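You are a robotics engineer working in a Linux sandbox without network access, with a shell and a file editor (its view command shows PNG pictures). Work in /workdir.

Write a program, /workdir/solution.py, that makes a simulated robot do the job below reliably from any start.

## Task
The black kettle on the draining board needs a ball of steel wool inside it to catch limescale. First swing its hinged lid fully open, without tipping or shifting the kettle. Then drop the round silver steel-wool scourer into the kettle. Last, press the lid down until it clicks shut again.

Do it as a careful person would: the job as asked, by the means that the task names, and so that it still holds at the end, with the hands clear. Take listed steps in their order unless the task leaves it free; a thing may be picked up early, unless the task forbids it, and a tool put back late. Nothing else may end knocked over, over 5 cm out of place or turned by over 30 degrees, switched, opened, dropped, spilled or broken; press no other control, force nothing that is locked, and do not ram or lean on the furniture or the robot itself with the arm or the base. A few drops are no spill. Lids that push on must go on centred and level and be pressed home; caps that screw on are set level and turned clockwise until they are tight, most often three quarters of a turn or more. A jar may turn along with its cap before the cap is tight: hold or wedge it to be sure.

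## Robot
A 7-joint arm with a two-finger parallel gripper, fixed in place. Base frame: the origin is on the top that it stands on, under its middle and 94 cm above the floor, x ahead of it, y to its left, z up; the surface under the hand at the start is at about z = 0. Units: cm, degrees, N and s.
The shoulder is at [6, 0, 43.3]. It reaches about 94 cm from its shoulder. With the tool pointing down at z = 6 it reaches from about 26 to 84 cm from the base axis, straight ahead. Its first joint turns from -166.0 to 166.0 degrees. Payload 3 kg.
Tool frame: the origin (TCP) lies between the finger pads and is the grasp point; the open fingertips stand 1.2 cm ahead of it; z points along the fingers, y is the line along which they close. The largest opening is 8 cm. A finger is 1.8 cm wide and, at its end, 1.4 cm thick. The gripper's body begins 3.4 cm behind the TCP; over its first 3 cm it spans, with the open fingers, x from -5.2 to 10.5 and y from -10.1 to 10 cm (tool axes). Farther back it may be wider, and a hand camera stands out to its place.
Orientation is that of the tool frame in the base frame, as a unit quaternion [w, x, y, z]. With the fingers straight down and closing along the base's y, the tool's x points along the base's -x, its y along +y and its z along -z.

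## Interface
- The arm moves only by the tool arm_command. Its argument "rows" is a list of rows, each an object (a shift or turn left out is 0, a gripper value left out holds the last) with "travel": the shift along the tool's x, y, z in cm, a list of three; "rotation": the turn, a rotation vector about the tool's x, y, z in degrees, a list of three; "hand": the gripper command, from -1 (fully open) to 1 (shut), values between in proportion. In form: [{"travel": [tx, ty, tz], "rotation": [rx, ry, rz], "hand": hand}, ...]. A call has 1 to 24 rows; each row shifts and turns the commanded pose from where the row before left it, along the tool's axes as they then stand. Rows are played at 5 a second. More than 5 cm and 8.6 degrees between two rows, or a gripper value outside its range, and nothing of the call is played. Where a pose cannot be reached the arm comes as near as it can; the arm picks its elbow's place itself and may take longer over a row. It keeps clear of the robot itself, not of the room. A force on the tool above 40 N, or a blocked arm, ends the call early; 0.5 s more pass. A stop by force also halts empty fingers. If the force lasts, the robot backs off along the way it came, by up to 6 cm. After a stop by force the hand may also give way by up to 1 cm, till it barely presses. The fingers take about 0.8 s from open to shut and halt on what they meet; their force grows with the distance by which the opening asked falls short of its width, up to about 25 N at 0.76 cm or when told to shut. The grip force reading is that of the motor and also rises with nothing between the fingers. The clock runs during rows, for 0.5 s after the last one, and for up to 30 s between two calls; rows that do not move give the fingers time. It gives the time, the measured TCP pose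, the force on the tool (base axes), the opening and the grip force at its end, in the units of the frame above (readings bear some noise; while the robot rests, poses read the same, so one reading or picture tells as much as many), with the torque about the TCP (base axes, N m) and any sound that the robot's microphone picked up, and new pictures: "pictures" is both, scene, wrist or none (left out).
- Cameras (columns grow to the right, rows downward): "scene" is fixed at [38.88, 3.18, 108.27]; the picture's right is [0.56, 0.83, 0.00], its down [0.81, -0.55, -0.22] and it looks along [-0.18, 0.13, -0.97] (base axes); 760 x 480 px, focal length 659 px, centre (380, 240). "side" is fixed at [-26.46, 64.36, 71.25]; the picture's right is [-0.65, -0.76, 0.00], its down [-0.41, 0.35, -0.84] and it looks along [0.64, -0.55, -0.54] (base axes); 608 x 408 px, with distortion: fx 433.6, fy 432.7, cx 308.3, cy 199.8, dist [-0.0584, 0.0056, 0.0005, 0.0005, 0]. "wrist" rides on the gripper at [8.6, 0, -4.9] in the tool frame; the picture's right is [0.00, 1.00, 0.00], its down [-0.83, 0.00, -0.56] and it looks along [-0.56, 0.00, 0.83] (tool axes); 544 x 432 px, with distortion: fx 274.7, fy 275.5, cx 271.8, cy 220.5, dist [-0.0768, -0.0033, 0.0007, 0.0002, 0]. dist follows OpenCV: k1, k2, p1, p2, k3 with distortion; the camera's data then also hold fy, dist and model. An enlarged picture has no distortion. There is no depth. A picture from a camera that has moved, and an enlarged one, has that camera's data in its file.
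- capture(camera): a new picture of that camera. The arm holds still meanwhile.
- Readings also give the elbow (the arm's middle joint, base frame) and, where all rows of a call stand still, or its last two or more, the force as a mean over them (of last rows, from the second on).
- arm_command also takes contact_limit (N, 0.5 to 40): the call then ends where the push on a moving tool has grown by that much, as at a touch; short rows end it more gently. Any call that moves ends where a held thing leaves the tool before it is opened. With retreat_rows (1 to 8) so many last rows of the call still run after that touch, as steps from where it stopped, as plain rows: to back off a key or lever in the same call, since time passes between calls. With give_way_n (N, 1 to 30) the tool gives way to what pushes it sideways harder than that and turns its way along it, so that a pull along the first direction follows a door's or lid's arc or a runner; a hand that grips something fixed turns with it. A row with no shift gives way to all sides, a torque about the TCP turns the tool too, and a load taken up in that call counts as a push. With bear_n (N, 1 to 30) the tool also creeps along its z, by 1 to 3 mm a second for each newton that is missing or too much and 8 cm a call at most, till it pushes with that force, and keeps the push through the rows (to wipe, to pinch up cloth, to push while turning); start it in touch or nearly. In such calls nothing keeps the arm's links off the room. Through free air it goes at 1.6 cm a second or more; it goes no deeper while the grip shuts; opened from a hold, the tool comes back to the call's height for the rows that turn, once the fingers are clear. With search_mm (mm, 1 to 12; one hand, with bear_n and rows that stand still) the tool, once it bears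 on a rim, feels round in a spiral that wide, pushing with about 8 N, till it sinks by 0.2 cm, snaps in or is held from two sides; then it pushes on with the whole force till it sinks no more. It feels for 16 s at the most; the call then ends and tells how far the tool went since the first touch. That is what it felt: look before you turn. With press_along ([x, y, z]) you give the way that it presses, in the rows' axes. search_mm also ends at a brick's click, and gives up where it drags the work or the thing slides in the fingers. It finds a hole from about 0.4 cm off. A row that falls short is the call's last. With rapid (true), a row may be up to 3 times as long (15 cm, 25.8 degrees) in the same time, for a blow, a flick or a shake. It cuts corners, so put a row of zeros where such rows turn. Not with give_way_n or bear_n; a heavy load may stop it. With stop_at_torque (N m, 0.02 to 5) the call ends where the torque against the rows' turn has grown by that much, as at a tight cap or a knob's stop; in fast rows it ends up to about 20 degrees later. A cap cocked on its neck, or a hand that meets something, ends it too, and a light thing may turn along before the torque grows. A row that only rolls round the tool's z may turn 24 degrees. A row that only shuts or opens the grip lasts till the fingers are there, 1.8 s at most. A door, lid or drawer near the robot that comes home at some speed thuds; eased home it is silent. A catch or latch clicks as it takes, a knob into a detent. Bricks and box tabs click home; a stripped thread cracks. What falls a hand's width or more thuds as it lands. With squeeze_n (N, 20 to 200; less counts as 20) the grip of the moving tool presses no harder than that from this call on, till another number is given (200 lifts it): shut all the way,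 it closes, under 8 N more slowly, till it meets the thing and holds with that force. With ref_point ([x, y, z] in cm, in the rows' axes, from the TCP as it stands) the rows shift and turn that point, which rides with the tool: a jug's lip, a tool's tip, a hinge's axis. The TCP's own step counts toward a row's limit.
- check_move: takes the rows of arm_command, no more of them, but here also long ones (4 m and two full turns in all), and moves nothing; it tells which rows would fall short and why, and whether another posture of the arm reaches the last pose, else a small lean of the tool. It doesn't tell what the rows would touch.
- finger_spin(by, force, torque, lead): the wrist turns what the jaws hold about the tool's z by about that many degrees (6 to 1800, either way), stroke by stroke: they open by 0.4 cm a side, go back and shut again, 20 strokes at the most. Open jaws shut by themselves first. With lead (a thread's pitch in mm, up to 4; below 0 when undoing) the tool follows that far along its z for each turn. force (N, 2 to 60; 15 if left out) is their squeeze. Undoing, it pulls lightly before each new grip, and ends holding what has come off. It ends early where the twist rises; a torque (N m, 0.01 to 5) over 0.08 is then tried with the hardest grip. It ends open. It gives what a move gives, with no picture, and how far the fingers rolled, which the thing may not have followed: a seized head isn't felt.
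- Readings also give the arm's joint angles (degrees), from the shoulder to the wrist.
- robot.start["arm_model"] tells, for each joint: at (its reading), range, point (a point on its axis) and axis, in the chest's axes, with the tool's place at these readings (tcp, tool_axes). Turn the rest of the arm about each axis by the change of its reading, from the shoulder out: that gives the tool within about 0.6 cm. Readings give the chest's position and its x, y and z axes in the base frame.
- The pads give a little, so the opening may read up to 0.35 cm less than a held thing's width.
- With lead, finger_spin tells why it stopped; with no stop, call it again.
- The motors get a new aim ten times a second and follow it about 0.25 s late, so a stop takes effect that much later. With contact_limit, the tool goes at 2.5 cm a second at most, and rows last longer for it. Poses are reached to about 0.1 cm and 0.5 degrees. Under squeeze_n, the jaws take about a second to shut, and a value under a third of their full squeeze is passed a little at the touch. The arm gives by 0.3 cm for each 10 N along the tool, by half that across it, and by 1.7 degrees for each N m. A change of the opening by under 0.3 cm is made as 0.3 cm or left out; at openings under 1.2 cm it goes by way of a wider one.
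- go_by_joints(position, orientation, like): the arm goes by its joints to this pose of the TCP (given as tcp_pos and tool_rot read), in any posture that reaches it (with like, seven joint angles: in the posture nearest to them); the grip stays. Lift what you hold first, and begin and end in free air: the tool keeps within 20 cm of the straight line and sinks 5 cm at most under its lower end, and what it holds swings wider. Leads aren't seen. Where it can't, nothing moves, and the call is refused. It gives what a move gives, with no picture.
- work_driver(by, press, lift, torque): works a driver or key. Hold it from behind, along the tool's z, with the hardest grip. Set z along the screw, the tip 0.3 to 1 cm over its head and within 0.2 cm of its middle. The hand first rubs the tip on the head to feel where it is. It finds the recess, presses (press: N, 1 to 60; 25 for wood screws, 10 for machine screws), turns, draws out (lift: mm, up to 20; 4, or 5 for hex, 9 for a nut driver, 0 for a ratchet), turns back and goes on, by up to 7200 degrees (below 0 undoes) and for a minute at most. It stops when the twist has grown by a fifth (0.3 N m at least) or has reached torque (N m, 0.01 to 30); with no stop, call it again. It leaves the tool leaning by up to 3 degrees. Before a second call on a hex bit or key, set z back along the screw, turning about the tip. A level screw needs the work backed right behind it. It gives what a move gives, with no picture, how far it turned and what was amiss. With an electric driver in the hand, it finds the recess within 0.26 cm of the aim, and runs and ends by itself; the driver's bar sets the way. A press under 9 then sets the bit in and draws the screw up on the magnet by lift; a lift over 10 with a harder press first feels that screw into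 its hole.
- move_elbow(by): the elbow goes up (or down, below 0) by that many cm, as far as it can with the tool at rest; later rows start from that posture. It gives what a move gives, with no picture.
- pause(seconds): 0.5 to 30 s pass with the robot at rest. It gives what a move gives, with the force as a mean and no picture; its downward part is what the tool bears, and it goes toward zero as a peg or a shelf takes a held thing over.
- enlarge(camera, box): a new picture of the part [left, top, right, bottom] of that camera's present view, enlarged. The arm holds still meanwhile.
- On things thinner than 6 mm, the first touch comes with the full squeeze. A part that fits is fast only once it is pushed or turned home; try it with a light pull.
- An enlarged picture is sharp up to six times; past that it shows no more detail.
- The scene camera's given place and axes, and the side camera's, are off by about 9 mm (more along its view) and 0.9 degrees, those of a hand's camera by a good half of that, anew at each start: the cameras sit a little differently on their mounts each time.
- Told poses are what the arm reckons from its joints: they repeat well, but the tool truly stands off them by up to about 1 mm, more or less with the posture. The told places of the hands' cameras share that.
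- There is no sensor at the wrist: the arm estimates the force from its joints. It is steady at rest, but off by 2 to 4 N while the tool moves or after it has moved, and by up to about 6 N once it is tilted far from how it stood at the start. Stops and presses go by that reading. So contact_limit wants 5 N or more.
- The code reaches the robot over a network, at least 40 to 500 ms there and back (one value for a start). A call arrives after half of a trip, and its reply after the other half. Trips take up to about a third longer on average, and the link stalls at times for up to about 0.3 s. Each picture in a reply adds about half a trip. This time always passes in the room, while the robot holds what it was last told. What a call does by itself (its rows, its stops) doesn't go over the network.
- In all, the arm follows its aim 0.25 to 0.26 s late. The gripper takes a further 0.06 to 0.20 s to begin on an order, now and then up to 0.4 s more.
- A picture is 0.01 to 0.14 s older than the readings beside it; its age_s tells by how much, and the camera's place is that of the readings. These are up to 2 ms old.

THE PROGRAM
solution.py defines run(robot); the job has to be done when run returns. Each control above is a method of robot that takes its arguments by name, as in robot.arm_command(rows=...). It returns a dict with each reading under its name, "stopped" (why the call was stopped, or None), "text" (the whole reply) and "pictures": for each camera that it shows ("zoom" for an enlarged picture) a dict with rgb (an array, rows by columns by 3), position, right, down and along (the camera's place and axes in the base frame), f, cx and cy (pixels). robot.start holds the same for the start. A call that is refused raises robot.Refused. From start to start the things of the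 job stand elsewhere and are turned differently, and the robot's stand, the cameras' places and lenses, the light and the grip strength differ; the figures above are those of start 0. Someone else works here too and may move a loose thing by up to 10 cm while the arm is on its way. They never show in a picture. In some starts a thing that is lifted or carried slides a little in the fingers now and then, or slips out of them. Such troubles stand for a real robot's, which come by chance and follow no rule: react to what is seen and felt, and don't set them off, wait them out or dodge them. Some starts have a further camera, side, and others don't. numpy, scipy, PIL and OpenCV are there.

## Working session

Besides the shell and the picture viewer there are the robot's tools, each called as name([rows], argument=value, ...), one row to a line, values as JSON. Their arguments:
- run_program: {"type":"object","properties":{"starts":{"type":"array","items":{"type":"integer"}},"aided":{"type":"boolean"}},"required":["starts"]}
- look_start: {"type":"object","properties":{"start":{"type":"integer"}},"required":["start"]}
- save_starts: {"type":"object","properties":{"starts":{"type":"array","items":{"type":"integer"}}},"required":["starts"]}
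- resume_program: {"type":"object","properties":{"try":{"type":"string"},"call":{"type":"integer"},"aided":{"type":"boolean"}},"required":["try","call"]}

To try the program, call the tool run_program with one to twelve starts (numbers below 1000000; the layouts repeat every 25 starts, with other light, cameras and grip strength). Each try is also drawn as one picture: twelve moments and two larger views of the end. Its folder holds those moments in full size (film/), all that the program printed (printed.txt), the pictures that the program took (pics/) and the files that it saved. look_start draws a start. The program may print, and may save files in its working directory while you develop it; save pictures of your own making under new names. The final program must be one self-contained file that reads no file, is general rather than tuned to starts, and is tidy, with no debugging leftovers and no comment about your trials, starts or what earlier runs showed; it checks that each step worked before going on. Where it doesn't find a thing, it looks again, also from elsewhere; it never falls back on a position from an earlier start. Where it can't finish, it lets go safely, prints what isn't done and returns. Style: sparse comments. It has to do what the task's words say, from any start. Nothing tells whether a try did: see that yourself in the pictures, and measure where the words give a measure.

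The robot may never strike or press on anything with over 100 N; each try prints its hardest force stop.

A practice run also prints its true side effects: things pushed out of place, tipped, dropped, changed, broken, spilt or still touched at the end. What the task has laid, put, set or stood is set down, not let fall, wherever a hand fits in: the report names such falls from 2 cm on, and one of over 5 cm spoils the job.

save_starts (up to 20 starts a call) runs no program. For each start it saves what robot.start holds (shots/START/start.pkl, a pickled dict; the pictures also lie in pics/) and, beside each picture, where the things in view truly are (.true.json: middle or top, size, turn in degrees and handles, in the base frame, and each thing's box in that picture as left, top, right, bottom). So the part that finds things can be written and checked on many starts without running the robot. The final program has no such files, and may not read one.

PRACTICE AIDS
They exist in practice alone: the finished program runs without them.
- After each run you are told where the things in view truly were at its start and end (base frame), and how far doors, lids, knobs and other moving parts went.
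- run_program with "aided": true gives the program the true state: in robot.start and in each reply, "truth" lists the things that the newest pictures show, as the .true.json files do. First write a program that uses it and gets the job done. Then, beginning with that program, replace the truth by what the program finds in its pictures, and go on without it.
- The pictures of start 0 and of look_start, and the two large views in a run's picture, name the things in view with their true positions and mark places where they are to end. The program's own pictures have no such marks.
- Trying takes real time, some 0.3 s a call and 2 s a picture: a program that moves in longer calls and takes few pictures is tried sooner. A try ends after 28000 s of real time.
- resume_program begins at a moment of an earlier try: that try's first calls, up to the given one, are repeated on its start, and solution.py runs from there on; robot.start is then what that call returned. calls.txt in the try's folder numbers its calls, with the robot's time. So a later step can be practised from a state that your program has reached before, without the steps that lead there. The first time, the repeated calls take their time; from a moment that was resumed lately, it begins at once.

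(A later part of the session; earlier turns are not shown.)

```bash
cd /workdir; sed -n 1,400p solution.py
```

```text
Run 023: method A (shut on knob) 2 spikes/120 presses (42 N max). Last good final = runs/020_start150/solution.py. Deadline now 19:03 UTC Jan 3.
Run 024: method C (open fingers on lid) 1/120 (40 N): spike not from knob; cause unknown. e12 = fast many-cycle test of speeds / held knob.
Run 025 (e12 rig drifted, pushed kettle; useless, nothing >44 N). Keep press method A. Next: refused hops 022_134 (q7~-115 near base), then final tests.
Run 026 invalid: Kinematics(robot.start) is wrong under resume (arm_model is from the first start).
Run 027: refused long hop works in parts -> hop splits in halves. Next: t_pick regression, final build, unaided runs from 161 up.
"""Open the kettle's lid, drop the scourer in and press the lid shut.

Lengths are in cm and angles in degrees, in the robot's base frame.
"""
import contextlib
import copy
import itertools
from collections import Counter, deque, namedtuple

import cv2
import numpy as np
from scipy.ndimage import median_filter
from scipy.spatial.transform import Rotation

UP = np.array([0.0, 0.0, 1.0])


class Failure(Exception):
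    pass


def unit(v):
    return v / np.maximum(np.linalg.norm(v, axis=-1, keepdims=True), 1e-9)


def heading(angle):
    a = np.radians(angle)
    return np.stack([np.cos(a), np.sin(a), 0 * a], -1)


def bearing(v):
    return np.degrees(np.arctan2(v[..., 1], v[..., 0]))


def wrap(angle):
    return (angle + 180) % 360 - 180


def turn(vector):
    """Rotation matrices of rotation vectors."""
    vector = np.array(vector, float)
    matrices = Rotation.from_rotvec(vector.reshape(-1, 3), degrees=True).as_matrix()
    return matrices.reshape(vector.shape[:-1] + (3, 3))


def turn_of(matrix):
    vectors = Rotation.from_matrix(matrix.reshape(-1, 3, 3)).as_rotvec(degrees=True)
    return vectors.reshape(matrix.shape[:-2] + (3,))


def tool_axes(yaw, lean=(0, 0, 0)):
    """Fingers down, the camera looking towards `yaw`, then leant by a level rotation vector."""
    return turn(lean) @ turn(np.multiply.outer(yaw, UP)) @ np.diag([-1.0, 1.0, -1.0])


def yaw_and_lean(axes):
    back = -axes[..., 2]
    lean = unit(np.cross(UP, back)) * np.degrees(np.arccos(np.clip(back[..., 2:], -1, 1)))
    return bearing(-(turn(-lean) @ axes)[..., 0]), lean


def pose_of(reading):
    axes = Rotation.from_quat(np.roll(reading["tool_rot"], -1)).as_matrix()
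    return np.array(reading["tcp_pos"], float), axes


def balls(start, end, radius, count):
    return np.c_[np.linspace(start, end, count), np.full(count, radius)]


def grid(centre, half, cell):
    steps = np.arange(-half, half + cell / 2, cell)
    return np.stack(np.meshgrid(steps, steps, [0.0]), -1)[:, :, 0] + np.multiply(centre, [1, 1, 0])


# ---------------------------------------------------------------- the arm's shape and reach

CAMERA_AT = np.array([8.6, 0.0, -4.9])
CAMERA_RIGHT = np.array([0.0, 1.0, 0.0])
CAMERA_ALONG = unit(np.array([-0.56, 0.0, 0.83]))
HAND = np.vstack(
    [balls([x, -9.1, z], [x, 9.1, z], 1.2, 10) for x in (-2.1, 2.1) for z in (-4.6, -6.9, -9.2)]
    + [balls([-4.2, -1.1, z], [-4.2, 1.1, z], 1.3, 2) for z in (-4.8, -6.9)]
    + [balls([3, 0, -10], [8, 0, -7], 1.1, 4), balls([9.4, -0.5, -6.1], [9.4, 0.5, -6.1], 2.2, 2),
       balls([0, -5.5, -12.5], [0, 5.5, -12.5], 3.3, 2), balls([0, 0, -12], [0, 0, -25], 5.0, 5)])
FINGERS = 8


def hand_balls(positions, axes, opening):
    """Centres and radii of balls that cover the fingers and then the hand, for an array of poses."""
    finger = [(0.7, 0.4), (0.8, -0.7), (1.4, -1.8), (1.7, -2.9)]
    own = np.vstack([[[0, side * (opening / 2 + y), z, 1.0] for side in (-1, 1) for y, z in finger], HAND])
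    return positions[:, None] + own[:, :3] @ axes.transpose(0, 2, 1), own[:, 3]


class Kinematics:
    def __init__(self, start):
        model, origin = start["arm_model"], np.array(start["chest position"], float)
        self.zero = np.array(model["at"], float)
        self.low, self.high = np.array(model["range"], float).T
        self.points = np.array(model["point"]) + origin
        self.axes = unit(np.array(model["axis"], float))
        self.tcp, self.tool = pose_of(start)
        self.shoulder = self.points[0]

    def forward(self, joints):
        """Tool pose and each joint's point and axis, for an array of postures."""
        steps = turn((joints - self.zero)[:, :, None] * self.axes)
        rot, shift = np.tile(np.eye(3), (len(joints), 1, 1)), np.zeros((len(joints), 3))
        points, axes = [], []
        for k in range(7):
            points.append(rot @ self.points[k] + shift)
            axes.append(rot @ self.axes[k])
            rot = rot @ steps[:, k]
            shift = points[-1] - rot @ self.points[k]
        return rot @ self.tcp + shift, rot @ self.tool, np.stack(points, 1), np.stack(axes, 1)

    def solve(self, joints, position, tool, rounds, held=()):
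        """Nearest postures that reach the poses without moving the `held` joints."""
        for _ in range(rounds):
            at, rot, points, axes = self.forward(joints)
            error = np.c_[(position - at) / 30, np.radians(turn_of(tool @ rot.transpose(0, 2, 1)))]
            jac = np.concatenate([np.cross(axes, at[:, None] - points) / 30, axes], 2)
            jac[:, list(held)] = 0
            gram = jac.transpose(0, 2, 1) @ jac + 1e-3 * np.eye(6)
            step = np.degrees(jac @ np.linalg.solve(gram, error[:, :, None]))[:, :, 0]
            joints = joints + np.clip(step, -25, 25)
        return joints

    def body(self, joints, opening):
        """Centres and radii of balls that cover the fingers, the hand and the arm, in that order."""
        at, rot, points, axes = self.forward(joints)
        hand, radii = hand_balls(at, rot, opening)
        elbow, wrist, along, across = points[:, 3], points[:, 4], axes[:, 4], axes[:, 5]
        links = [(wrist, 5.5), (wrist + 4 * across, 5.2), (wrist + 8 * across, 5.0),
                 (wrist + 8 * across - 7 * along, 4.0), (wrist + 7 * across - 14 * along, 4.0),
                 (wrist + 3 * across - 21 * along, 5.5), (wrist - 27 * along, 6.0),
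                 (wrist - 34 * along, 6.0), (elbow + 5 * axes[:, 3], 6.5), (elbow - 5 * axes[:, 3], 6.5),
                 (points[:, 2] - 4 * axes[:, 2], 6.5), (points[:, 2] - 13 * axes[:, 2], 6.5),
                 (points[:, 2] - 22 * axes[:, 2], 6.5),
                 (points[:, 1] + 6 * axes[:, 1], 7.0), (points[:, 1] - 6 * axes[:, 1], 7.0)]
        return np.concatenate([hand, np.stack([c for c, _ in links], 1)], 1), np.r_[radii, [r for _, r in links]]


# ---------------------------------------------------------------- pictures

class View:
    """A picture without distortion, with its camera and a mask of what the robot doesn't hide."""

    def __init__(self, picture, robot_balls=None, on_hand=False):
        self.on_hand = on_hand
        u, _, vt = np.linalg.svd(np.array([picture[k] for k in ("right", "down", "along")], float))
        self.told = np.array(picture["position"], float), u @ vt
        self.position, self.axes = self.told
        self.f = picture["f"]
        self.lens = np.array([[self.f, 0, picture["cx"]], [0, picture.get("fy", self.f), picture["cy"]], [0, 0, 1]])
        self.rgb = np.ascontiguousarray(picture["rgb"], np.uint8)
        self.mask = np.ones(self.rgb.shape[:2], np.float32)
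        if picture.get("dist") is not None:
            self.rgb = cv2.undistort(self.rgb, self.lens, np.array(picture["dist"], float))
            self.mask = cv2.undistort(self.mask, self.lens, np.array(picture["dist"], float))
        self.mask[[0, 1, -2, -1]] = self.mask[:, [0, 1, -2, -1]] = 0
        self.grey = cv2.cvtColor(self.rgb, cv2.COLOR_RGB2GRAY)
        self.smooth = blur(self.grey.astype(np.float32), 0.7)
        self.log = np.log(blur(self.grey.astype(np.float32), 1.0) + 12)
        self.texture = np.sqrt(np.maximum(cv2.cornerMinEigenVal(np.log(self.smooth + 12), 7), 0))
        if robot_balls is not None:
            self.hide(*robot_balls)

    def remount(self, mount):
        """Corrects a hand camera by a shift and a turn in its own axes."""
        if self.on_hand:
            self.position, self.axes = self.told[0] + mount[:3] @ self.told[1], turn(mount[3:]) @ self.told[1]
        return self

    def project(self, points):
        local = (points - self.position) @ self.axes.T
        pixels = (local / np.maximum(local[..., 2:], 1e-3)) @ self.lens.T
        return np.where(local[..., 2:] > 1, np.clip(pixels[..., :2], -1e4, 1e4), -1e4)

    def rays(self, pixels):
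        return unit(np.c_[pixels, np.ones(len(pixels))] @ np.linalg.inv(self.lens).T @ self.axes)

    def hide(self, centres, radii):
        depths = (centres - self.position) @ self.axes[2]
        for pixel, radius, depth in zip(self.project(centres), radii, depths):
            if depth > radius + 2:
                cv2.circle(self.mask, tuple(int(v) for v in pixel), int(1.25 * self.f * radius / depth + 3), 0, -1)

    def without(self, centres, radii):
        view = copy.copy(self)
        view.mask = self.mask.copy()
        view.hide(centres, radii)
        return view

    def warp(self, image, origin, step_u, step_v, size):
        """The image on the grid origin + u * step_u + v * step_v."""
        plane = self.lens @ self.axes @ np.c_[step_u, step_v, origin - self.position]
        out = cv2.warpPerspective(image, plane, size, flags=cv2.INTER_LINEAR | cv2.WARP_INVERSE_MAP)
        depth = plane[2, 0] * np.arange(size[0]) + plane[2, 1] * np.arange(size[1])[:, None] + plane[2, 2]
        out[depth < 3] = 0
        return out


def sample(image, pixels):
    flat = pixels.reshape(-1, 2).astype(np.float32)
    padded = np.resize(flat, (-(-len(flat) // 1024), 1024, 2))
    values = cv2.remap(image, padded, None, cv2.INTER_LINEAR)
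    return values.ravel()[:len(flat)].reshape(pixels.shape[:-1])


def blur(image, sigma):
    return cv2.GaussianBlur(image, (0, 0), sigma)


def contrast(view, points, normals, step):
    """How much brighter it is outside an outline than inside, from 0 to 1, and where that can be seen."""
    inner, outer = view.project(points - step * normals), view.project(points + step * normals)
    seen = (sample(view.mask, inner) > 0.9) & (sample(view.mask, outer) > 0.9)
    return np.clip((sample(view.log, outer) - sample(view.log, inner)) / 0.6, 0, 1) * seen, seen


def edges_near(view, points, normals, reach):
    """Finds the dark-to-bright edge within `reach` pixels of each outline point."""
    pixels = view.project(points)
    outward = unit(view.project(points + 0.1 * normals) - pixels)
    offsets = np.arange(-reach - 1, reach + 1.1, 0.5)
    line = pixels[:, None] + offsets[:, None] * outward[:, None]
    profile = sample(view.smooth, line)
    slope = np.gradient(profile, axis=1)
    rise = slope / (np.minimum.accumulate(profile[:, ::-1], axis=1)[:, ::-1] + 25)
    k = 2 + np.argmax((rise * np.exp(-0.5 * (offsets / reach) ** 2))[:, 2:-2], axis=1)
    row = np.arange(len(k))
    weights = np.maximum(slope[row[:, None], k[:, None] + np.arange(-2, 3)], 1e-6) ** 2
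    offset = offsets[k] + weights @ np.arange(-1, 1.1, 0.5) / weights.sum(1)
    seen = sample(view.mask, line).min(1) > 0.9
    return pixels + offset[:, None] * outward, outward, seen & (rise[row, k] > 0.035), seen


# ---------------------------------------------------------------- walls

def room_yaw(views):
    """The direction, modulo 90 degrees, that most level lines in the pictures take."""
    angles, weights = [], []
    for view in views:
        lines = cv2.createLineSegmentDetector().detect(view.grey)[0]
        if lines is None:
            continue
        a, b = lines[:, 0, :2], lines[:, 0, 2:]
        normals = unit(np.cross(view.rays(a), view.rays(b)))
        length = np.linalg.norm(a - b, axis=1)
        good = (length > 25) & (abs(normals[:, 2]) > 0.08) & (sample(view.mask, (a + b) / 2) > 0.5)
        angles += list(bearing(normals[good]))
        weights += list((length * np.linalg.norm(normals[:, :2], axis=1))[good])
    trials = np.arange(0, 90, 0.25)
    off = (np.array(angles) - trials[:, None] + 45) % 90 - 45
    return trials[np.argmax(np.exp(-(off / 1.5) ** 2) @ np.array(weights))]


def wall_agreement(views, images, normal, distance):
    """How well the dark lines of the views coincide on an upright plane."""
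    along, cell = np.cross(UP, normal), 0.5
    plane = (normal * distance - 90 * along + 4 * UP, cell * along, cell * UP, (360, 130))
    seen = []
    for view, image in zip(views, images):
        if view.position @ normal < distance - 5:
            mask = view.warp(view.mask, *plane) > 0.99
            if mask.sum() > 1000:
                lines = blur(view.warp(image, *plane), 1.0)
                seen.append(((lines - blur(lines, 5))[::2, ::2] * mask[::2, ::2], mask[::2, ::2]))
    total = 0.0
    for (a, in_a), (b, in_b) in itertools.combinations(seen, 2):
        both = in_a & in_b
        if both.sum() > 200:
            a, b = a[both], b[both]
            total += a @ b / np.sqrt((a @ a) * (b @ b) + 1e-6) * np.sqrt(both.sum())
    return total


def dark_lines(view):
    ridge = cv2.morphologyEx(view.log, cv2.MORPH_BLACKHAT, np.ones((9, 9), np.uint8))
    return np.clip(ridge - 0.02, 0, 0.08) * (view.mask > 0.99)


def find_wall(views, normal, nearest):
    """The likeliest distance of a wall beyond `nearest`, and how clearly it shows."""
    lines, distances = [dark_lines(view) for view in views], np.arange(-6.0, 50) + nearest
    agreement = np.array([wall_agreement(views, lines, normal, d) for d in distances])
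    relief = agreement - median_filter(agreement, 15, mode="nearest")
    k = 5 + np.argmax(relief[5:-1])
    weights = np.maximum(relief[k - 1:k + 2], 1e-6) ** 2
    return weights @ distances[k - 1:k + 2] / weights.sum(), relief[k]


# ---------------------------------------------------------------- the kettle

RIM_HEIGHT = 19.6
HINGE = np.array([6.15, 0.0, 19.9])
KNOB = np.array([-1.3, 0.0, 22.2])
OPEN, AJAR, RESTING = 82.0, 10.0, 4.0              # the lid: against its stop, nearly down, just above its catch
LID = np.array([5.85, 19.95, -4.25])               # radius, height, x of the straight front edge
LID_LAYERS = np.array([[5.2, 19.2, -3.7], [5.85, 19.8, -4.25], [5.75, 20.1, -4.2], [4.4, 20.5, -3.05]])
BODY = np.array([[7.85, 2.0], [5.9, 19.3]])        # radius and height at the foot and under the rim
MOUTH = np.array([[5.55, 19.6]])
SPOUT = np.array([[-4.5, 3.25, 19.6], [-5.3, 2.35, 19.6], [-6.8, 1.3, 19.6], [-7.5, 0.5, 19.6]])
HANDLE = np.array([[7.05, 17.85], [9.85, 18.15], [11.7, 17.1], [12.25, 15.45], [12.6, 6.6], [11.15, 4.7], [8.35, 3.9]])
HANDLE_RADIUS = 1.1


def ring(radius, height, angles):
    """Points on a level circle, with their tangents and outward directions."""
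    out = heading(np.array(angles, float))
    return radius * out + height * UP, np.cross(UP, out), out


def chain(corners, count):
    """Points and tangents along a line through the corners."""
    shares = (np.arange(count) + 0.5)[:, None] / count
    points = np.vstack([a + shares * (b - a) for a, b in zip(corners, corners[1:])])
    return points, np.repeat(unit(np.diff(corners, axis=0)), count, axis=0)


def edge_normals(sight, along, out):
    """Directions square to an edge and to the line of sight, on the side of `out`."""
    normals = unit(np.cross(along, sight))
    return normals * np.where((normals * out).sum(1, keepdims=True) < 0, -1, 1)


class Kettle:
    """Its own frame has x towards the handle and the origin under the middle of the lid."""

    def __init__(self, x, y, yaw, lid=0.0):
        self.origin, self.yaw, self.lid = np.array([x, y, 0.0]), yaw, lid
        self.axes = turn(yaw * UP)

    @property
    def state(self):
        return np.array([*self.origin[:2], self.yaw, self.lid])

    def with_lid(self, angle):
        return Kettle(*self.state[:3], float(np.clip(angle, 0, OPEN)))

    def place(self, points):
        return self.origin + np.asarray(points) @ self.axes.T

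    def knob(self, angle):
        return self.place(HINGE + turn([0, angle, 0]) @ (KNOB - HINGE))

    def distance(self, points):
        local = (points - self.origin) @ self.axes
        body = pillar_distance(local, np.zeros(2), np.interp(local[..., 2], [2, RIM_HEIGHT], [7.8, 6.1]), RIM_HEIGHT)
        on_lid = HINGE + (local - HINGE) @ turn([0, self.lid, 0])
        return np.minimum.reduce([
            body, box_distance(local, [0, -1.5, 2], [13.9, 1.5, 19.4]),
            box_distance(local, [-8.3, -2, 14], [0, 2, RIM_HEIGHT]),
            pillar_distance(local, 11 * heading(-62.0), 2.2, 3.2),
            np.maximum(pillar_distance(on_lid, np.zeros(2), LID[0], 20.7),
                       np.maximum(RIM_HEIGHT - on_lid[..., 2], LID[2] - on_lid[..., 0])),
            np.linalg.norm(on_lid - KNOB, axis=-1) - 1.2])

    def cover(self):
        """Balls that stand for it where it hides other things."""
        shape = np.vstack([balls([0, 0, 3], [0, 0, 9], 6.3, 3), balls([0, 0, 12], [0, 0, 17], 5.4, 3),
                           balls([11, 0, 5], [11, 0, 17], 2.0, 6), [[-6, 0, 18, 2.0]]])
        lid = HINGE + turn([0, self.lid, 0]) @ (LID[1] * UP - HINGE)
        return self.place(np.vstack([shape[:, :3], lid])), np.r_[shape[:, 3], 4.5 if self.lid > 30 else 1.0]

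    def lid_edge(self, eye):
        """Points, tangents and outward directions of the lid's edge. Once it is raised, its thickness shows."""
        swing, layers = turn([0, self.lid, 0]), []
        for radius, height, front in LID_LAYERS if self.lid > 30 else [LID]:
            reach = np.degrees(np.arccos(LID[2] / LID[0]))
            arc = ring(radius, height, np.linspace(-reach, reach, 48))
            ends = arc[0][[-1, 0]] * [0, 1, 1] + [front, 0, 0]
            layers.append([np.vstack(v) for v in zip(arc, chain(ends, 12) + (np.tile([-1.0, 0, 0], (12, 1)),))])
        points, along, out = (np.array(v) for v in zip(*layers))
        points, along, out = HINGE + (points - HINGE) @ swing.T, along[0] @ swing.T, out[0] @ swing.T
        outermost = (points * edge_normals(points.mean(0) - eye, along, out)).sum(-1).argmax(0)
        return points[outermost, np.arange(len(along))], along, out

    def parts(self, eye):
        """Points and outward normals of each part's edge, as seen from `eye`."""
        eye, sides = (eye - self.origin) @ self.axes, (-1, 1)
        parts = {"lid": self.lid_edge(eye),
                 "foot": ring(*BODY[0], np.arange(0, 360, 10)),
                 "mouth": ring(*MOUTH[0], np.outer(sides, np.linspace(30, 125, 16)).ravel())}
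        slope = (BODY[0, 0] - BODY[1, 0]) / (BODY[1, 1] - BODY[0, 1])
        radius_at_eye = BODY[0, 0] - slope * (eye[2] - BODY[0, 1])
        spread = np.degrees(np.arccos(np.clip(radius_at_eye / np.hypot(*eye[:2]), -1, 1)))
        flanks = []
        for side in sides:
            out = heading(bearing(eye) + side * spread)
            flanks.append(chain(BODY[:, :1] * out + BODY[:, 1:] * UP, 12) + (np.tile(out, (12, 1)),))
        parts["flank"] = [np.vstack(v) for v in zip(*flanks)]
        spout, along = chain(np.vstack([SPOUT, SPOUT[::-1] * [1, -1, 1]]), 3)
        parts["spout"] = spout, along, np.cross(along, UP)
        middle, along = chain(np.insert(HANDLE, 1, 0, axis=1), 4)
        across = unit(np.cross(along, middle - eye))
        out = np.vstack([across, -across])
        parts["handle"] = np.vstack([middle] * 2) + HANDLE_RADIUS * out, np.vstack([along] * 2), out
```

```bash
cd /workdir; sed -n 400,900p solution.py
```

```text
        parts["handle"] = np.vstack([middle] * 2) + HANDLE_RADIUS * out, np.vstack([along] * 2), out
        return {name: (self.place(points), edge_normals(points - eye, along, out) @ self.axes.T)
                for name, (points, along, out) in parts.items()}

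    def outline(self, view):
        """All edge points with their normals, and which of them `view` should show as dark to bright."""
        parts = self.parts(view.position)
        pixels = {name: view.project(points) for name, (points, _) in parts.items()}
        rim = view.project(self.place(np.vstack([ring(*BODY[1], np.arange(0, 360, 15))[0], [-8.2, 0, RIM_HEIGHT]])))
        lid, dark = np.zeros((2,) + view.grey.shape, np.uint8)
        tube = pixels["handle"].reshape(2, -1, 2)
        hulls = [np.vstack([pixels["foot"], rim[:-1]]), rim, pixels["lid"]]
        for hull in hulls + [tube[:, k:k + 2].reshape(4, 2) for k in range(tube.shape[1] - 1)]:
            cv2.fillConvexPoly(dark, cv2.convexHull((hull * 8).astype(np.int32)), 1, shift=3)
        cv2.fillConvexPoly(lid, cv2.convexHull((pixels["lid"] * 8).astype(np.int32)), 1, shift=3)
        shown = []
        for name, (points, normals) in parts.items():
            cover = lid if name in ("mouth", "spout") else dark
            free = sample(cover, view.project(points + 0.35 * normals)) == 0
            if name == "mouth":
                free &= self.lid > 30
            shown.append(free)
        return *(np.vstack(v) for v in zip(*parts.values())), np.concatenate(shown)

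    def points(self, view):
        return np.vstack([points for points, _ in self.parts(view.position).values()])


def match_kettle(views, kettles, half):
    """Slides each of the kettles over a square and returns those that suit the views best, the best first."""
    shifts, matches = grid(np.zeros(3), half, 0.7).reshape(-1, 1, 3), []
    for kettle in kettles:
        scores = 0
        for view in views:
            points, normals, shown = kettle.outline(view)
            strength, seen = contrast(view, points[shown] + shifts, normals[shown], 0.6)
            scores = scores + (strength - 0.35 * seen).sum(1)
        matches.append((scores.max(), Kettle(*kettle.state + np.r_[shifts[np.argmax(scores), 0, :2], 0, 0])))
    return [kettle for _, kettle in sorted(matches, key=lambda match: -match[0])]


def fit_kettle(views, kettle, mount, free_mount, free_lid, reaches=(12, 8, 5, 3, 2.5, 2.5)):
    """Fits the kettle's outline to the edges in hand camera views.

    Returns the kettle, the camera's mount and the share of the outline that lies on an edge in each view.
    """
    start = np.r_[kettle.state, mount]
    sigma = np.r_[5, 5, 20, 10 * free_lid, np.array([0.4, 0.4, 0.6, 0.5, 0.5, 0.5]) * free_mount]
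    free, values = np.flatnonzero(sigma), start.copy()
    zooms = [max(1.0, 22 / np.linalg.norm(view.position - kettle.place(RIM_HEIGHT * UP))) for view in views]
    for reach in reaches:
        found, visible = [], []
        for view, zoom in zip(views, zooms):
            points, normals, shown = Kettle(*values[:4]).outline(view.remount(values[4:]))
            edges, outward, good, seen = edges_near(view, points, normals, round(2 * reach * zoom) / 2)
            found.append((view, edges, outward / zoom, good & shown))
            visible.append(max((seen & shown).sum(), 25))

        def misses(trial):
            model = Kettle(*trial[:4])
            return [((view.remount(trial[4:]).project(model.points(view)) - edges) * outward).sum(1)[use]
                    for view, edges, outward, use in found]

        miss = np.concatenate(misses(values))
        jac = np.stack([(np.concatenate(misses(values + 0.01 * np.eye(10)[k])) - miss) / 0.01 for k in free], 1)
        step, prior = np.zeros(len(free)), 1 / sigma[free] ** 2
        for _ in range(5):
            weights = 0.3 / (1 + ((miss + jac @ step) / (0.25 * reach)) ** 2) ** 2
            step = -np.linalg.solve(jac.T * weights @ jac + np.diag(prior),
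                                    jac.T @ (weights * miss) + prior * (values - start)[free])
        values[free] += step
    shares = np.array([(abs(miss) < 1.2).sum() for miss in misses(values)]) / visible
    for view in views:
        view.remount(mount)
    return Kettle(*values[:4]), values[4:], shares


# ---------------------------------------------------------------- searching the top

SCOURER = np.array([3.6, 3.6, 1.9])                # half axes
SCOURER_HEIGHT = 1.8
BOTTLE_RADIUS, BOTTLE_HEIGHT = 4.2, 22.0


def summed(views, places, score, slack):
    """Adds up the views' scores of each place, each with the slack that its camera's error calls for."""
    cell = np.linalg.norm(places[0, 1] - places[0, 0])
    total = np.zeros(places.shape[:2], np.float32)
    for view in views:
        inside = sample(view.mask, view.project(places)) + sample(view.mask, view.project(places + 10 * UP)) > 0
        own = np.zeros_like(total)
        if inside.any():
            own[inside] = score(view, places[inside])
        size = 1 + 2 * int(slack * (1 if view.on_hand else 2) / cell + 0.5)
        total += 0.7 * cv2.dilate(own, np.ones((size, size), np.uint8)) + 0.3 * own
    return total


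def peaks(places, scores, apart, least, count):
    places, scores, found = places.reshape(-1, 3), scores.ravel().copy(), []
    while len(found) < count and scores.max() > least:
        found.append((places[np.argmax(scores)], float(scores.max())))
        scores[np.linalg.norm(places - found[-1][0], axis=1) < apart] = -np.inf
    return found


def dark_within(view, image, inner, outer, full):
    """How evenly outlines (place, point) are darker inside than outside: above 0 for a match."""
    inner, outer = view.project(inner), view.project(outer)
    seen = (sample(view.mask, inner) > 0.9) & (sample(view.mask, outer) > 0.9)
    darker = np.clip((sample(image, outer) - sample(image, inner)) / full, -1, 1)
    return ((darker - 0.4) * seen).mean(-1)


def kettle_score(view, places):
    out, eye = heading(np.arange(0.0, 360, 18)), view.position - places
    facing = eye @ out.T + 0.11 * eye[:, 2:] > BODY[0, 0]
    rings = np.where(facing[..., None], BODY[0, 0] * out + BODY[0, 1] * UP, LID[0] * out + LID[1] * UP)
    side = unit(np.cross(UP, eye))[:, None]
    flanks = np.concatenate([s * r * side + z * UP for s in (-1, 1) for r, z in ((7.3, 7), (6.6, 13))], 1)
    edge = np.concatenate([rings, flanks], 1)
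    out = 1.6 * unit(edge * [1, 1, 0])
    return dark_within(view, view.log, places[:, None] + edge - out, places[:, None] + edge + out, 0.6)


def scourer_match(view, centres, width=0.25, count=16):
    """The scourer is darker and more finely patterned than what lies round it."""
    sight = unit((view.position - centres) / SCOURER)
    across = unit(np.cross(sight, view.axes[0]))[:, None]
    around = heading(np.arange(0, 360, 360 / count))
    edge = (around[:, :1] * across + around[:, 1:2] * np.cross(sight[:, None], across)) * SCOURER
    image = view.log - 15 * np.minimum(view.texture, 0.1)
    return dark_within(view, image, centres[:, None] + (1 - width) * edge, centres[:, None] + (1 + width) * edge, 1.2)


def scourer_score(view, places):
    return scourer_match(view, places + SCOURER_HEIGHT * UP)


def bottle_score(view, places):
    """The washing-up liquid is violet, and darker than the top."""
    red, green, blue = np.log(blur(view.rgb.astype(np.float32), 1.2) + 20).transpose(2, 0, 1)
    tint = blue + 0.5 * red - 1.5 * green
    side = unit(np.cross(UP, view.position - places))[:, None]
    axis = places[:, None] + np.outer([2, 4.5, 7, 9.5], UP)
    inner = view.project(np.concatenate([axis - 1.2 * side, axis + 1.2 * side], 1))
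    outer = view.project(np.concatenate([axis - 5.0 * side, axis + 5.0 * side], 1))
    seen = (sample(view.mask, inner) > 0.9) & (sample(view.mask, outer) > 0.9)
    violet = np.clip((sample(tint, inner) - sample(tint, outer)) / 0.25, -0.3, 1)
    darker = np.clip((sample(view.log, outer) - sample(view.log, inner)) / 0.5, -0.3, 1)
    both = ((0.7 * violet + 0.3 * darker - 0.25) * seen).reshape(-1, 2, 4).mean(2)
    return (both.min(1) + both.mean(1)) / 2


def wire_texture(view, centre):
    """The median strength of fine pattern on the top of a scourer at `centre`."""
    top = np.vstack([ring(radius, 1.0, np.arange(0, 360, 10))[0] for radius in (1.8, 2.3, 2.8)])
    pixels = view.project(centre + top)
    return float(np.median(sample(view.texture, pixels) * (sample(view.mask, pixels) > 0.9)))


def fit_scourer(views, guess, half):
    """The middle of the scourer near `guess`, and how well the worst of the views bears it out."""
    best = np.array(guess, float)
    for span, cell, widths in ((half, 0.5, (0.25,)), (0.8, 0.1, (0.1, 0.18, 0.28))):
        centres = grid(best, span, cell).reshape(-1, 3) + best[2] * UP
        scores = np.mean([scourer_match(view, centres, width, 32) for view in views for width in widths], 0)
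        best = centres[scores >= scores.max() - 0.02].mean(0)
    match = min(scourer_match(view, best[None])[0] for view in views)
    return best, match, min(wire_texture(view, best) for view in views)


# ---------------------------------------------------------------- obstacles and paths

LEAST_GAP = 1.2
JOINT_WEIGHTS = np.array([0.7, 0.7, 0.4, 0.7, 0.3, 0.3, 0.15])
Path = namedtuple("Path", "cost values postures gap")


def box_distance(points, low, high):
    out = np.abs(points - (np.add(low, high) / 2)) - np.subtract(high, low) / 2
    return np.linalg.norm(np.maximum(out, 0), axis=-1) + np.minimum(out.max(-1), 0)


def pillar_distance(points, centre, radius, top):
    side = np.linalg.norm(points[..., :2] - centre[:2], axis=-1) - radius
    above = points[..., 2] - top
    return np.hypot(np.maximum(side, 0), np.maximum(above, 0)) + np.minimum(np.maximum(side, above), 0)


class Room:
    """What the arm has to keep clear of. On its way it stays above everything that may stand on the top."""
    # The robot's own stand.
    PLATE = ([-20.5, -13.0, 6.5], [15.2, 22.3, 10.2])
    POST, BASE = np.array([-17.0, 18.0]), np.array([4.0, 0.0])
    CANOPY = 23.0
    # Allowance for switches and sockets on the walls, and least gap to anything: from ample to tight.
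    MARGINS = ((1.5, LEAST_GAP), (1.2, 0.9), (0.2, 0.6))

    def __init__(self):
        self.walls, self.wall, self.bottles, self.kettle = [], None, [], None
        self.fittings, self.margin = self.MARGINS[0]

    def free_top(self, places):
        free = box_distance(places + 8 * UP, *self.PLATE) > 2
        return free if self.wall is None else free & (places @ self.wall[0] < self.wall[1] - 2)

    def clearances(self, centres, radii, work):
        """The gap between the robot's balls and each other thing, for an array of postures.

        `work` is what the fingers are about to touch: "lid", "scourer" or None.
        """
        # Low down the hand only moves with a guard on the force, so it may come closer to a wall.
        fittings = self.fittings * np.minimum(np.interp(centres[..., 2] + radii, [12, 14, 24, 29], [-0.4, 0, 0, 1]),
                                              np.interp(centres[..., 2] - radii, [42, 50], [1, 0.3]))
        gaps = [box_distance(centres, *self.PLATE), pillar_distance(centres, self.POST, 2.7, 200)]
        gaps += [distance - centres @ normal - fittings for normal, distance in self.walls]
        gaps += [pillar_distance(centres, bottle, BOTTLE_RADIUS, BOTTLE_HEIGHT) for bottle in self.bottles]
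        if work is None:
            gaps.append(centres[..., 2] - self.CANOPY)
            if self.kettle and self.kettle.lid > AJAR:
                gaps.append(pillar_distance(centres, self.kettle.place(HINGE), 12, 30.5))
        else:
            fingers = np.arange(len(radii)) < FINGERS
            # The kettle is known closely, so a gap to it counts double.
            to_kettle = 2 * self.kettle.distance(centres) - radii + self.margin - 0.7
            gaps += [np.where(fingers, np.inf, centres[..., 2]), np.where(fingers & (work == "lid"), np.inf, to_kettle)]
        return [(gap - radii).min(1) for gap in gaps]

    def hides(self, sight_lines):
        """Whether something stands in each of the lines of sight (point, line)."""
        gaps = [box_distance(sight_lines, *self.PLATE) - 1, pillar_distance(sight_lines, self.BASE, 11, 50)]
        gaps += [pillar_distance(sight_lines, bottle, 7, BOTTLE_HEIGHT) for bottle in self.bottles]
        if self.kettle and self.kettle.distance(sight_lines[-1, 0]) > 1:
            gaps.append(self.kettle.distance(sight_lines) - 3)
        return np.min(gaps, 0)[:-2].min(0) < 0


class Planner:
    LIMIT_MARGIN = np.array([8, 5, 8, 3, 8, 3, 9])

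    def __init__(self, kinematics, room):
        self.kinematics, self.room = kinematics, room

    def polar(self, positions, axes):
        """Bearing, radius, height, wrist roll and lean: coordinates in which the arm moves evenly."""
        out = (positions - self.kinematics.shoulder) * [1, 1, 0]
        yaw, lean = yaw_and_lean(axes)
        roll = wrap(bearing(out) - yaw + 45) - 45
        return np.c_[bearing(out), np.linalg.norm(out, axis=1), positions[:, 2], roll,
                     (lean * unit(out)).sum(1), (lean * np.cross(UP, unit(out))).sum(1)]

    def poses(self, polar):
        out = heading(polar[..., 0])
        position = self.kinematics.shoulder * [1, 1, 0] + out * polar[..., 1:2] + UP * polar[..., 2:3]
        lean = out * polar[..., 4:5] + np.cross(UP, out) * polar[..., 5:6]
        return position, tool_axes(polar[..., 0] - polar[..., 3], lean)

    def overreach(self, joints, positions):
        """Zero for postures that reach their poses and keep off the joints' limits, else by how much they don't."""
        kin = self.kinematics
        beyond = np.maximum(kin.low + self.LIMIT_MARGIN - joints, joints - kin.high + self.LIMIT_MARGIN).max(1)
        short = np.linalg.norm(kin.forward(joints)[0] - positions, axis=1) - 0.2
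        return np.maximum(beyond, 0) + 3 * np.maximum(short, 0)

    def postures(self, positions, axes, swivel=0.0):
        """Postures for an array of poses, and whether each is within reach.

        `swivel` is the forearm's roll: at 0 the elbow is up, else it swings to one side.
        """
        polar = self.polar(positions, axes)
        joints = np.tile([0.0, -20, 0, 145, 0, 55, 0], (len(polar), 1))
        joints[:, 0], joints[:, 6] = polar[:, 0], polar[:, 3]
        joints = self.kinematics.solve(joints, positions, axes, 10)
        if np.any(swivel):
            for _ in range(4):
                joints[:, 4] += swivel / 4
                joints = self.kinematics.solve(joints, positions, axes, 3, held=[4])
        return joints, self.overreach(joints, positions) == 0

    def all_gaps(self, joints, opening, load=0.0, work=None):
        """The gaps to each thing and to the robot, along a new last axis. `load` is the radius of what is held."""
        centres, radii = self.kinematics.body(joints.reshape(-1, 7), opening)
        if load:
            centres[:, 0], radii[0] = centres[:, :FINGERS].mean(1), load
        hand = slice(FINGERS + len(HAND) + 4)
        own = pillar_distance(centres[:, hand], Room.BASE, 9.0, 36)
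        for k in (-1, -2):
            own = np.minimum(own, np.linalg.norm(centres[:, hand] - centres[:, k, None], axis=-1) - radii[k] - 1.5)
        gaps = np.stack(self.room.clearances(centres, radii, work) + [(own - radii[hand]).min(1)], -1)
        return gaps.reshape(joints.shape[:-1] + (-1,))

    def gaps(self, joints, opening, load=0.0, work=None):
        return self.all_gaps(joints, opening, load, work).min(-1)

    def route(self, joints, goal, opening, load=0.0):
        """Postures between which the joints can go straight to `goal`, or None."""
        def costs(a, b):
            gaps = self.all_gaps(np.linspace(a, b, 14, axis=1), opening, load)
            length = np.linalg.norm((b - a) * JOINT_WEIGHTS, axis=1)
            clear = (gaps.min(1) > np.minimum(LEAST_GAP, gaps[:, [0, -1]].min(1) - 0.3)).all(1)
            return np.where(clear, 8 + length * (1 + np.maximum(5 - gaps.min(2), 0) ** 2).mean(1), np.inf)

        if costs(joints[None], goal[None])[0] < 10 + 2.5 * np.linalg.norm((goal - joints) * JOINT_WEIGHTS):
            return [goal]
        first, last = self.polar(*self.kinematics.forward(np.array([joints, goal]))[:2])
        for seed in range(3):
            random, count = np.random.default_rng(seed), 500
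            nodes, totals, ways = joints[None], np.zeros(1), [[]]
            for share in (0.0, 0.35, 0.65, 1.0, None):
                if share is None:
                    layer = goal[None]
                else:
                    polar = first + share * (last - first) + random.normal(0, [12, 6, 6, 15, 10, 10], (count, 6))
                    polar[:, 3] = random.choice([first[3], last[3], 0, -180], count) + random.normal(0, 20, count)
                    layer, reached = self.postures(*self.poses(polar), random.normal(0, 10, count))
                    gaps = self.gaps(layer, opening, load)
                    detour = np.linalg.norm((layer - joints - share * (goal - joints)) * JOINT_WEIGHTS, axis=1)
                    order = np.argsort(detour * random.uniform(0.3, 1, count) + 4 * np.maximum(5 - gaps, 0) ** 2)
                    layer = layer[[k for k in order if reached[k] and gaps[k] > 1.6][:12 + 8 * seed]]
                    if not len(layer):
                        continue
                legs = costs(np.tile(nodes, (len(layer), 1)), np.repeat(layer, len(nodes), 0))
                through = totals + legs.reshape(len(layer), -1)
                ways += [ways[k] + [node] for k, node in zip(through.argmin(1), layer)]
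                nodes, totals = np.vstack([nodes, layer]), np.r_[totals, through.min(1)]
            if np.isfinite(totals[-1]):
                return ways[-1]
        return None

    def viewpoints(self, joints, target, distance, slant, load=0.0, earlier=()):
        """Postures from which the hand camera sees `target`, the best first.

        Good ones look down at about `slant` from the vertical and differ from the `earlier` views.
        """
        random, count = np.random.default_rng(len(earlier)), 20000
        leans = random.uniform(0, 32, count)
        axes = tool_axes(random.uniform(0, 360, count), heading(random.uniform(0, 360, count)) * leans[:, None])
        right, down = random.uniform(-0.5, 0.5, count), random.uniform(-0.5, 0.0, count)
        ray = unit(CAMERA_ALONG + np.outer(right, CAMERA_RIGHT) + np.outer(down, np.cross(CAMERA_ALONG, CAMERA_RIGHT)))
        sight, far = np.einsum("nij,nj->ni", axes, ray), random.uniform(1.0, 1.5, count)
        cameras = target - sight * (distance * far)[:, None]
        off = abs(np.degrees(np.arccos(-sight[:, 2])) - slant)
        keep = np.argsort(off * random.uniform(0.05, 1, count))[:1500]
        axes, cameras = axes[keep], cameras[keep]
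        postures, reached = self.postures(cameras - axes @ CAMERA_AT, axes)
        gaps = self.gaps(postures, 8.0, load)
        score = (4 * np.minimum(gaps, 5) - 0.08 * abs(postures - joints).max(1)
                 - ((1 if slant else 3) * off + 30 * far + 10 * abs(right) + 0.2 * leans)[keep])
        if earlier:
            score += 0.3 * np.min([np.minimum(abs(wrap(bearing(axes[:, :, 1]) - bearing(v.axes[0]))), 70)
                                   + 4 * np.minimum(np.linalg.norm(cameras - v.position, axis=1), 12)
                                   for v in earlier], 0)
        score -= 40 * self.room.hides(np.linspace(cameras, np.broadcast_to(target, cameras.shape), 20))
        good = reached & (gaps > 2.2) & (postures[:, 1] > -58)
        return [postures[k] for k in np.argsort(-score) if good[k]][:8]

    def assess(self, positions, axes, swivel, opening, work, load, lids):
        """Postures, smallest gap, overreach and penalty of paths (path, step) that begin in free air."""
        kettle, last = self.room.kettle, positions.shape[1] - 1
        joints = self.postures(positions[:, 0], axes[:, 0], swivel)[0]
        postures, gaps, over = [], [], 0
        for step in range(last + 1):
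            if lids is not None:
                self.room.kettle = kettle.with_lid(lids[step])
            joints = self.kinematics.solve(joints, positions[:, step], axes[:, step], 3)
            postures.append(joints)
            over = np.maximum(over, self.overreach(joints, positions[:, step]))
            free = step == 0 or (step == last and lids is not None)
            gaps.append(self.gaps(joints, opening, load) if free else self.gaps(joints, opening, work=work))
        self.room.kettle = kettle
        lack, strain = np.maximum(4.5 - np.array(gaps), 0), abs(np.diff(postures, axis=0)).max((0, 2))
        penalty = lack.max(0) ** 2 + 0.2 * lack.mean(0) + (np.maximum(strain - 18, 0) / 10) ** 2
        return np.stack(postures, 1), np.min(gaps, 0), np.maximum(over, 0.1 * (strain - 45)), penalty

    def best_paths(self, joints, ranges, paths_of, opening, work, load=0.0, lids=None):
        """Searches a family of paths for clear ones; returns their parameters and postures, the best first.

        `paths_of` turns parameters within `ranges` into poses and a cost. `lids` is the lid's angle at each pose.
        """
        random = np.random.default_rng(0)
        low, high = np.array(ranges + [(-85, 85)], float).T
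        leaders = []
        for spread in (None, 0.15, 0.1, 0.08, 0.05, 0.03, 0.02, 0.01) * 3:
            if spread:
                parents = np.repeat([path.values for path in leaders], 600 // len(leaders), 0)
                trials = np.clip(random.normal(parents, spread * (high - low)), low, high)
            elif leaders and leaders[0].gap > 2.2:
                break
            else:
                trials = random.uniform(low, high, (2000, len(low)))
            poses, costs = paths_of(*trials.T[:-1])
            positions, axes = (np.stack(np.broadcast_arrays(*part), 1) for part in zip(*poses))
            postures, gaps, over, penalty = self.assess(positions, axes, trials[:, -1], opening, work, load, lids)
            costs = (costs + penalty + 10 * (over > 0) + 5 * over + 20 * np.maximum(self.room.margin + 0.2 - gaps, 0)
                     + (postures[:, 0, 4] / 45) ** 2 + 0.004 * abs(postures[:, 0] - joints).max(1))
            pool = leaders + list(map(Path, costs, trials, postures, np.where(over > 0, -1, gaps)))
            leaders = []
            for entry in sorted(pool, key=lambda path: path.cost):
                if all(abs((entry.values - other.values) / (high - low)).max() > 0.2 for other in leaders):
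                    leaders.append(entry)
                    if len(leaders) == 12:
                        break
        return [(path.values[:-1], path.postures) for path in leaders if path.gap > self.room.margin]


def rows_along(position, axes, path, step, swing):
    """Rows for arm_command through the poses of `path`, skipping those that lie very close, and where each ends."""
    rows, ends = [], []
    for k, (goal, goal_axes) in enumerate(path):
        shift, rotation = goal - position, turn_of(axes.T @ goal_axes)
        size = max(np.linalg.norm(shift) / step, np.linalg.norm(rotation) / swing)
        if size < 0.5 and k < len(path) - 1:
            continue
        count = max(1, int(np.ceil(size)))
        for _ in range(count):
            rows.append({"travel": (axes.T @ shift / count).tolist(), "rotation": (rotation / count).tolist()})
            position, axes = position + shift / count, axes @ turn(rotation / count)
            ends.append((position, axes))
    return rows, ends


# ---------------------------------------------------------------- moving and looking

class Arm:
    def __init__(self, robot, room):
        self.robot, self.reading = robot, robot.start
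        self.sounds = ""
        self.load = 0.0
        self.trail = []
        self.mount = np.zeros(6)
        self.kinematics = Kinematics(robot.start)
        self.planner = Planner(self.kinematics, room)

    @property
    def pose(self):
        return pose_of(self.reading)

    @property
    def joints(self):
        return np.array(self.reading["joint angles"], float)

    @property
    def opening(self):
        return self.reading["gripper_width"]

    @property
    def force(self):
        return np.array(self.reading["contact_force"], float)

    def note(self, reply):
        self.reading = reply
        self.sounds += str(reply.get("heard") or "")
        if reply["stopped"]:
            self.reading = self.robot.pause(seconds=0.5)
            self.sounds += str(self.reading.get("heard") or "")
        return not reply["stopped"]

    def is_at(self, position, axes):
        return np.linalg.norm(self.pose[0] - position) < 1.0 and np.linalg.norm(turn_of(axes.T @ self.pose[1])) < 4

    def slide(self, path, step=2.0, swing=6.0, **options):
        """Takes the tool through the poses in straight lines. False if it was stopped or fell short."""
        rows, ends = rows_along(*self.pose, path, step, swing)
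        for k in range(0, len(rows), 24):
            finished = self.note(self.robot.arm_command(rows=rows[k:k + 24], **options))
            if not (finished and self.is_at(*ends[k:k + 24][-1])):
                return False
        return True

    def rise(self):
        position, axes = self.pose
        return position[2] > 29 or self.slide([(position + (31 - position[2]) * UP, axes)], step=0.5, contact_limit=10)

    def nudge(self, shift):
        self.note(self.robot.arm_command(rows=[{"travel": (shift @ self.pose[1] / 2).tolist()}] * 2, contact_limit=15))

    def set_fingers(self, opening):
        self.note(self.robot.arm_command(rows=[{"hand": float(np.clip(1 - opening / 4, -1, 1))}]))

    def hop(self, posture, splits=2):
        """Moves the joints straight to a posture, in halves if that is refused. False if the arm didn't get there."""
        position, axes, points, _ = (v[0] for v in self.kinematics.forward(posture[None]))
        orientation = np.roll(Rotation.from_matrix(axes).as_quat(), 1)
        try:
            reply = self.robot.go_by_joints(position=position.tolist(), orientation=orientation.tolist(),
                                            like=posture.tolist())
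        except self.robot.Refused:
            return splits > 0 and self.hop((self.joints + posture) / 2, splits - 1) and self.hop(posture, splits - 1)
        done = self.note(reply)
        strayed = np.linalg.norm(self.kinematics.forward(self.joints[None])[2][0] - points, axis=1).max()
        return done and strayed < 3 and abs(self.joints - posture).max() < 30

    def travel(self, goal):
        """Goes round the obstacles to a posture. False if there is no way or the arm didn't get there."""
        stops = self.planner.route(self.joints, goal, self.opening, self.load)
        if stops is None:
            return False
        for stop in stops:
            count = int(abs(stop - self.joints)[:6].max() // 60) + 1
            if not all(self.hop(posture) for posture in np.linspace(self.joints, stop, count + 1)[1:]):
```

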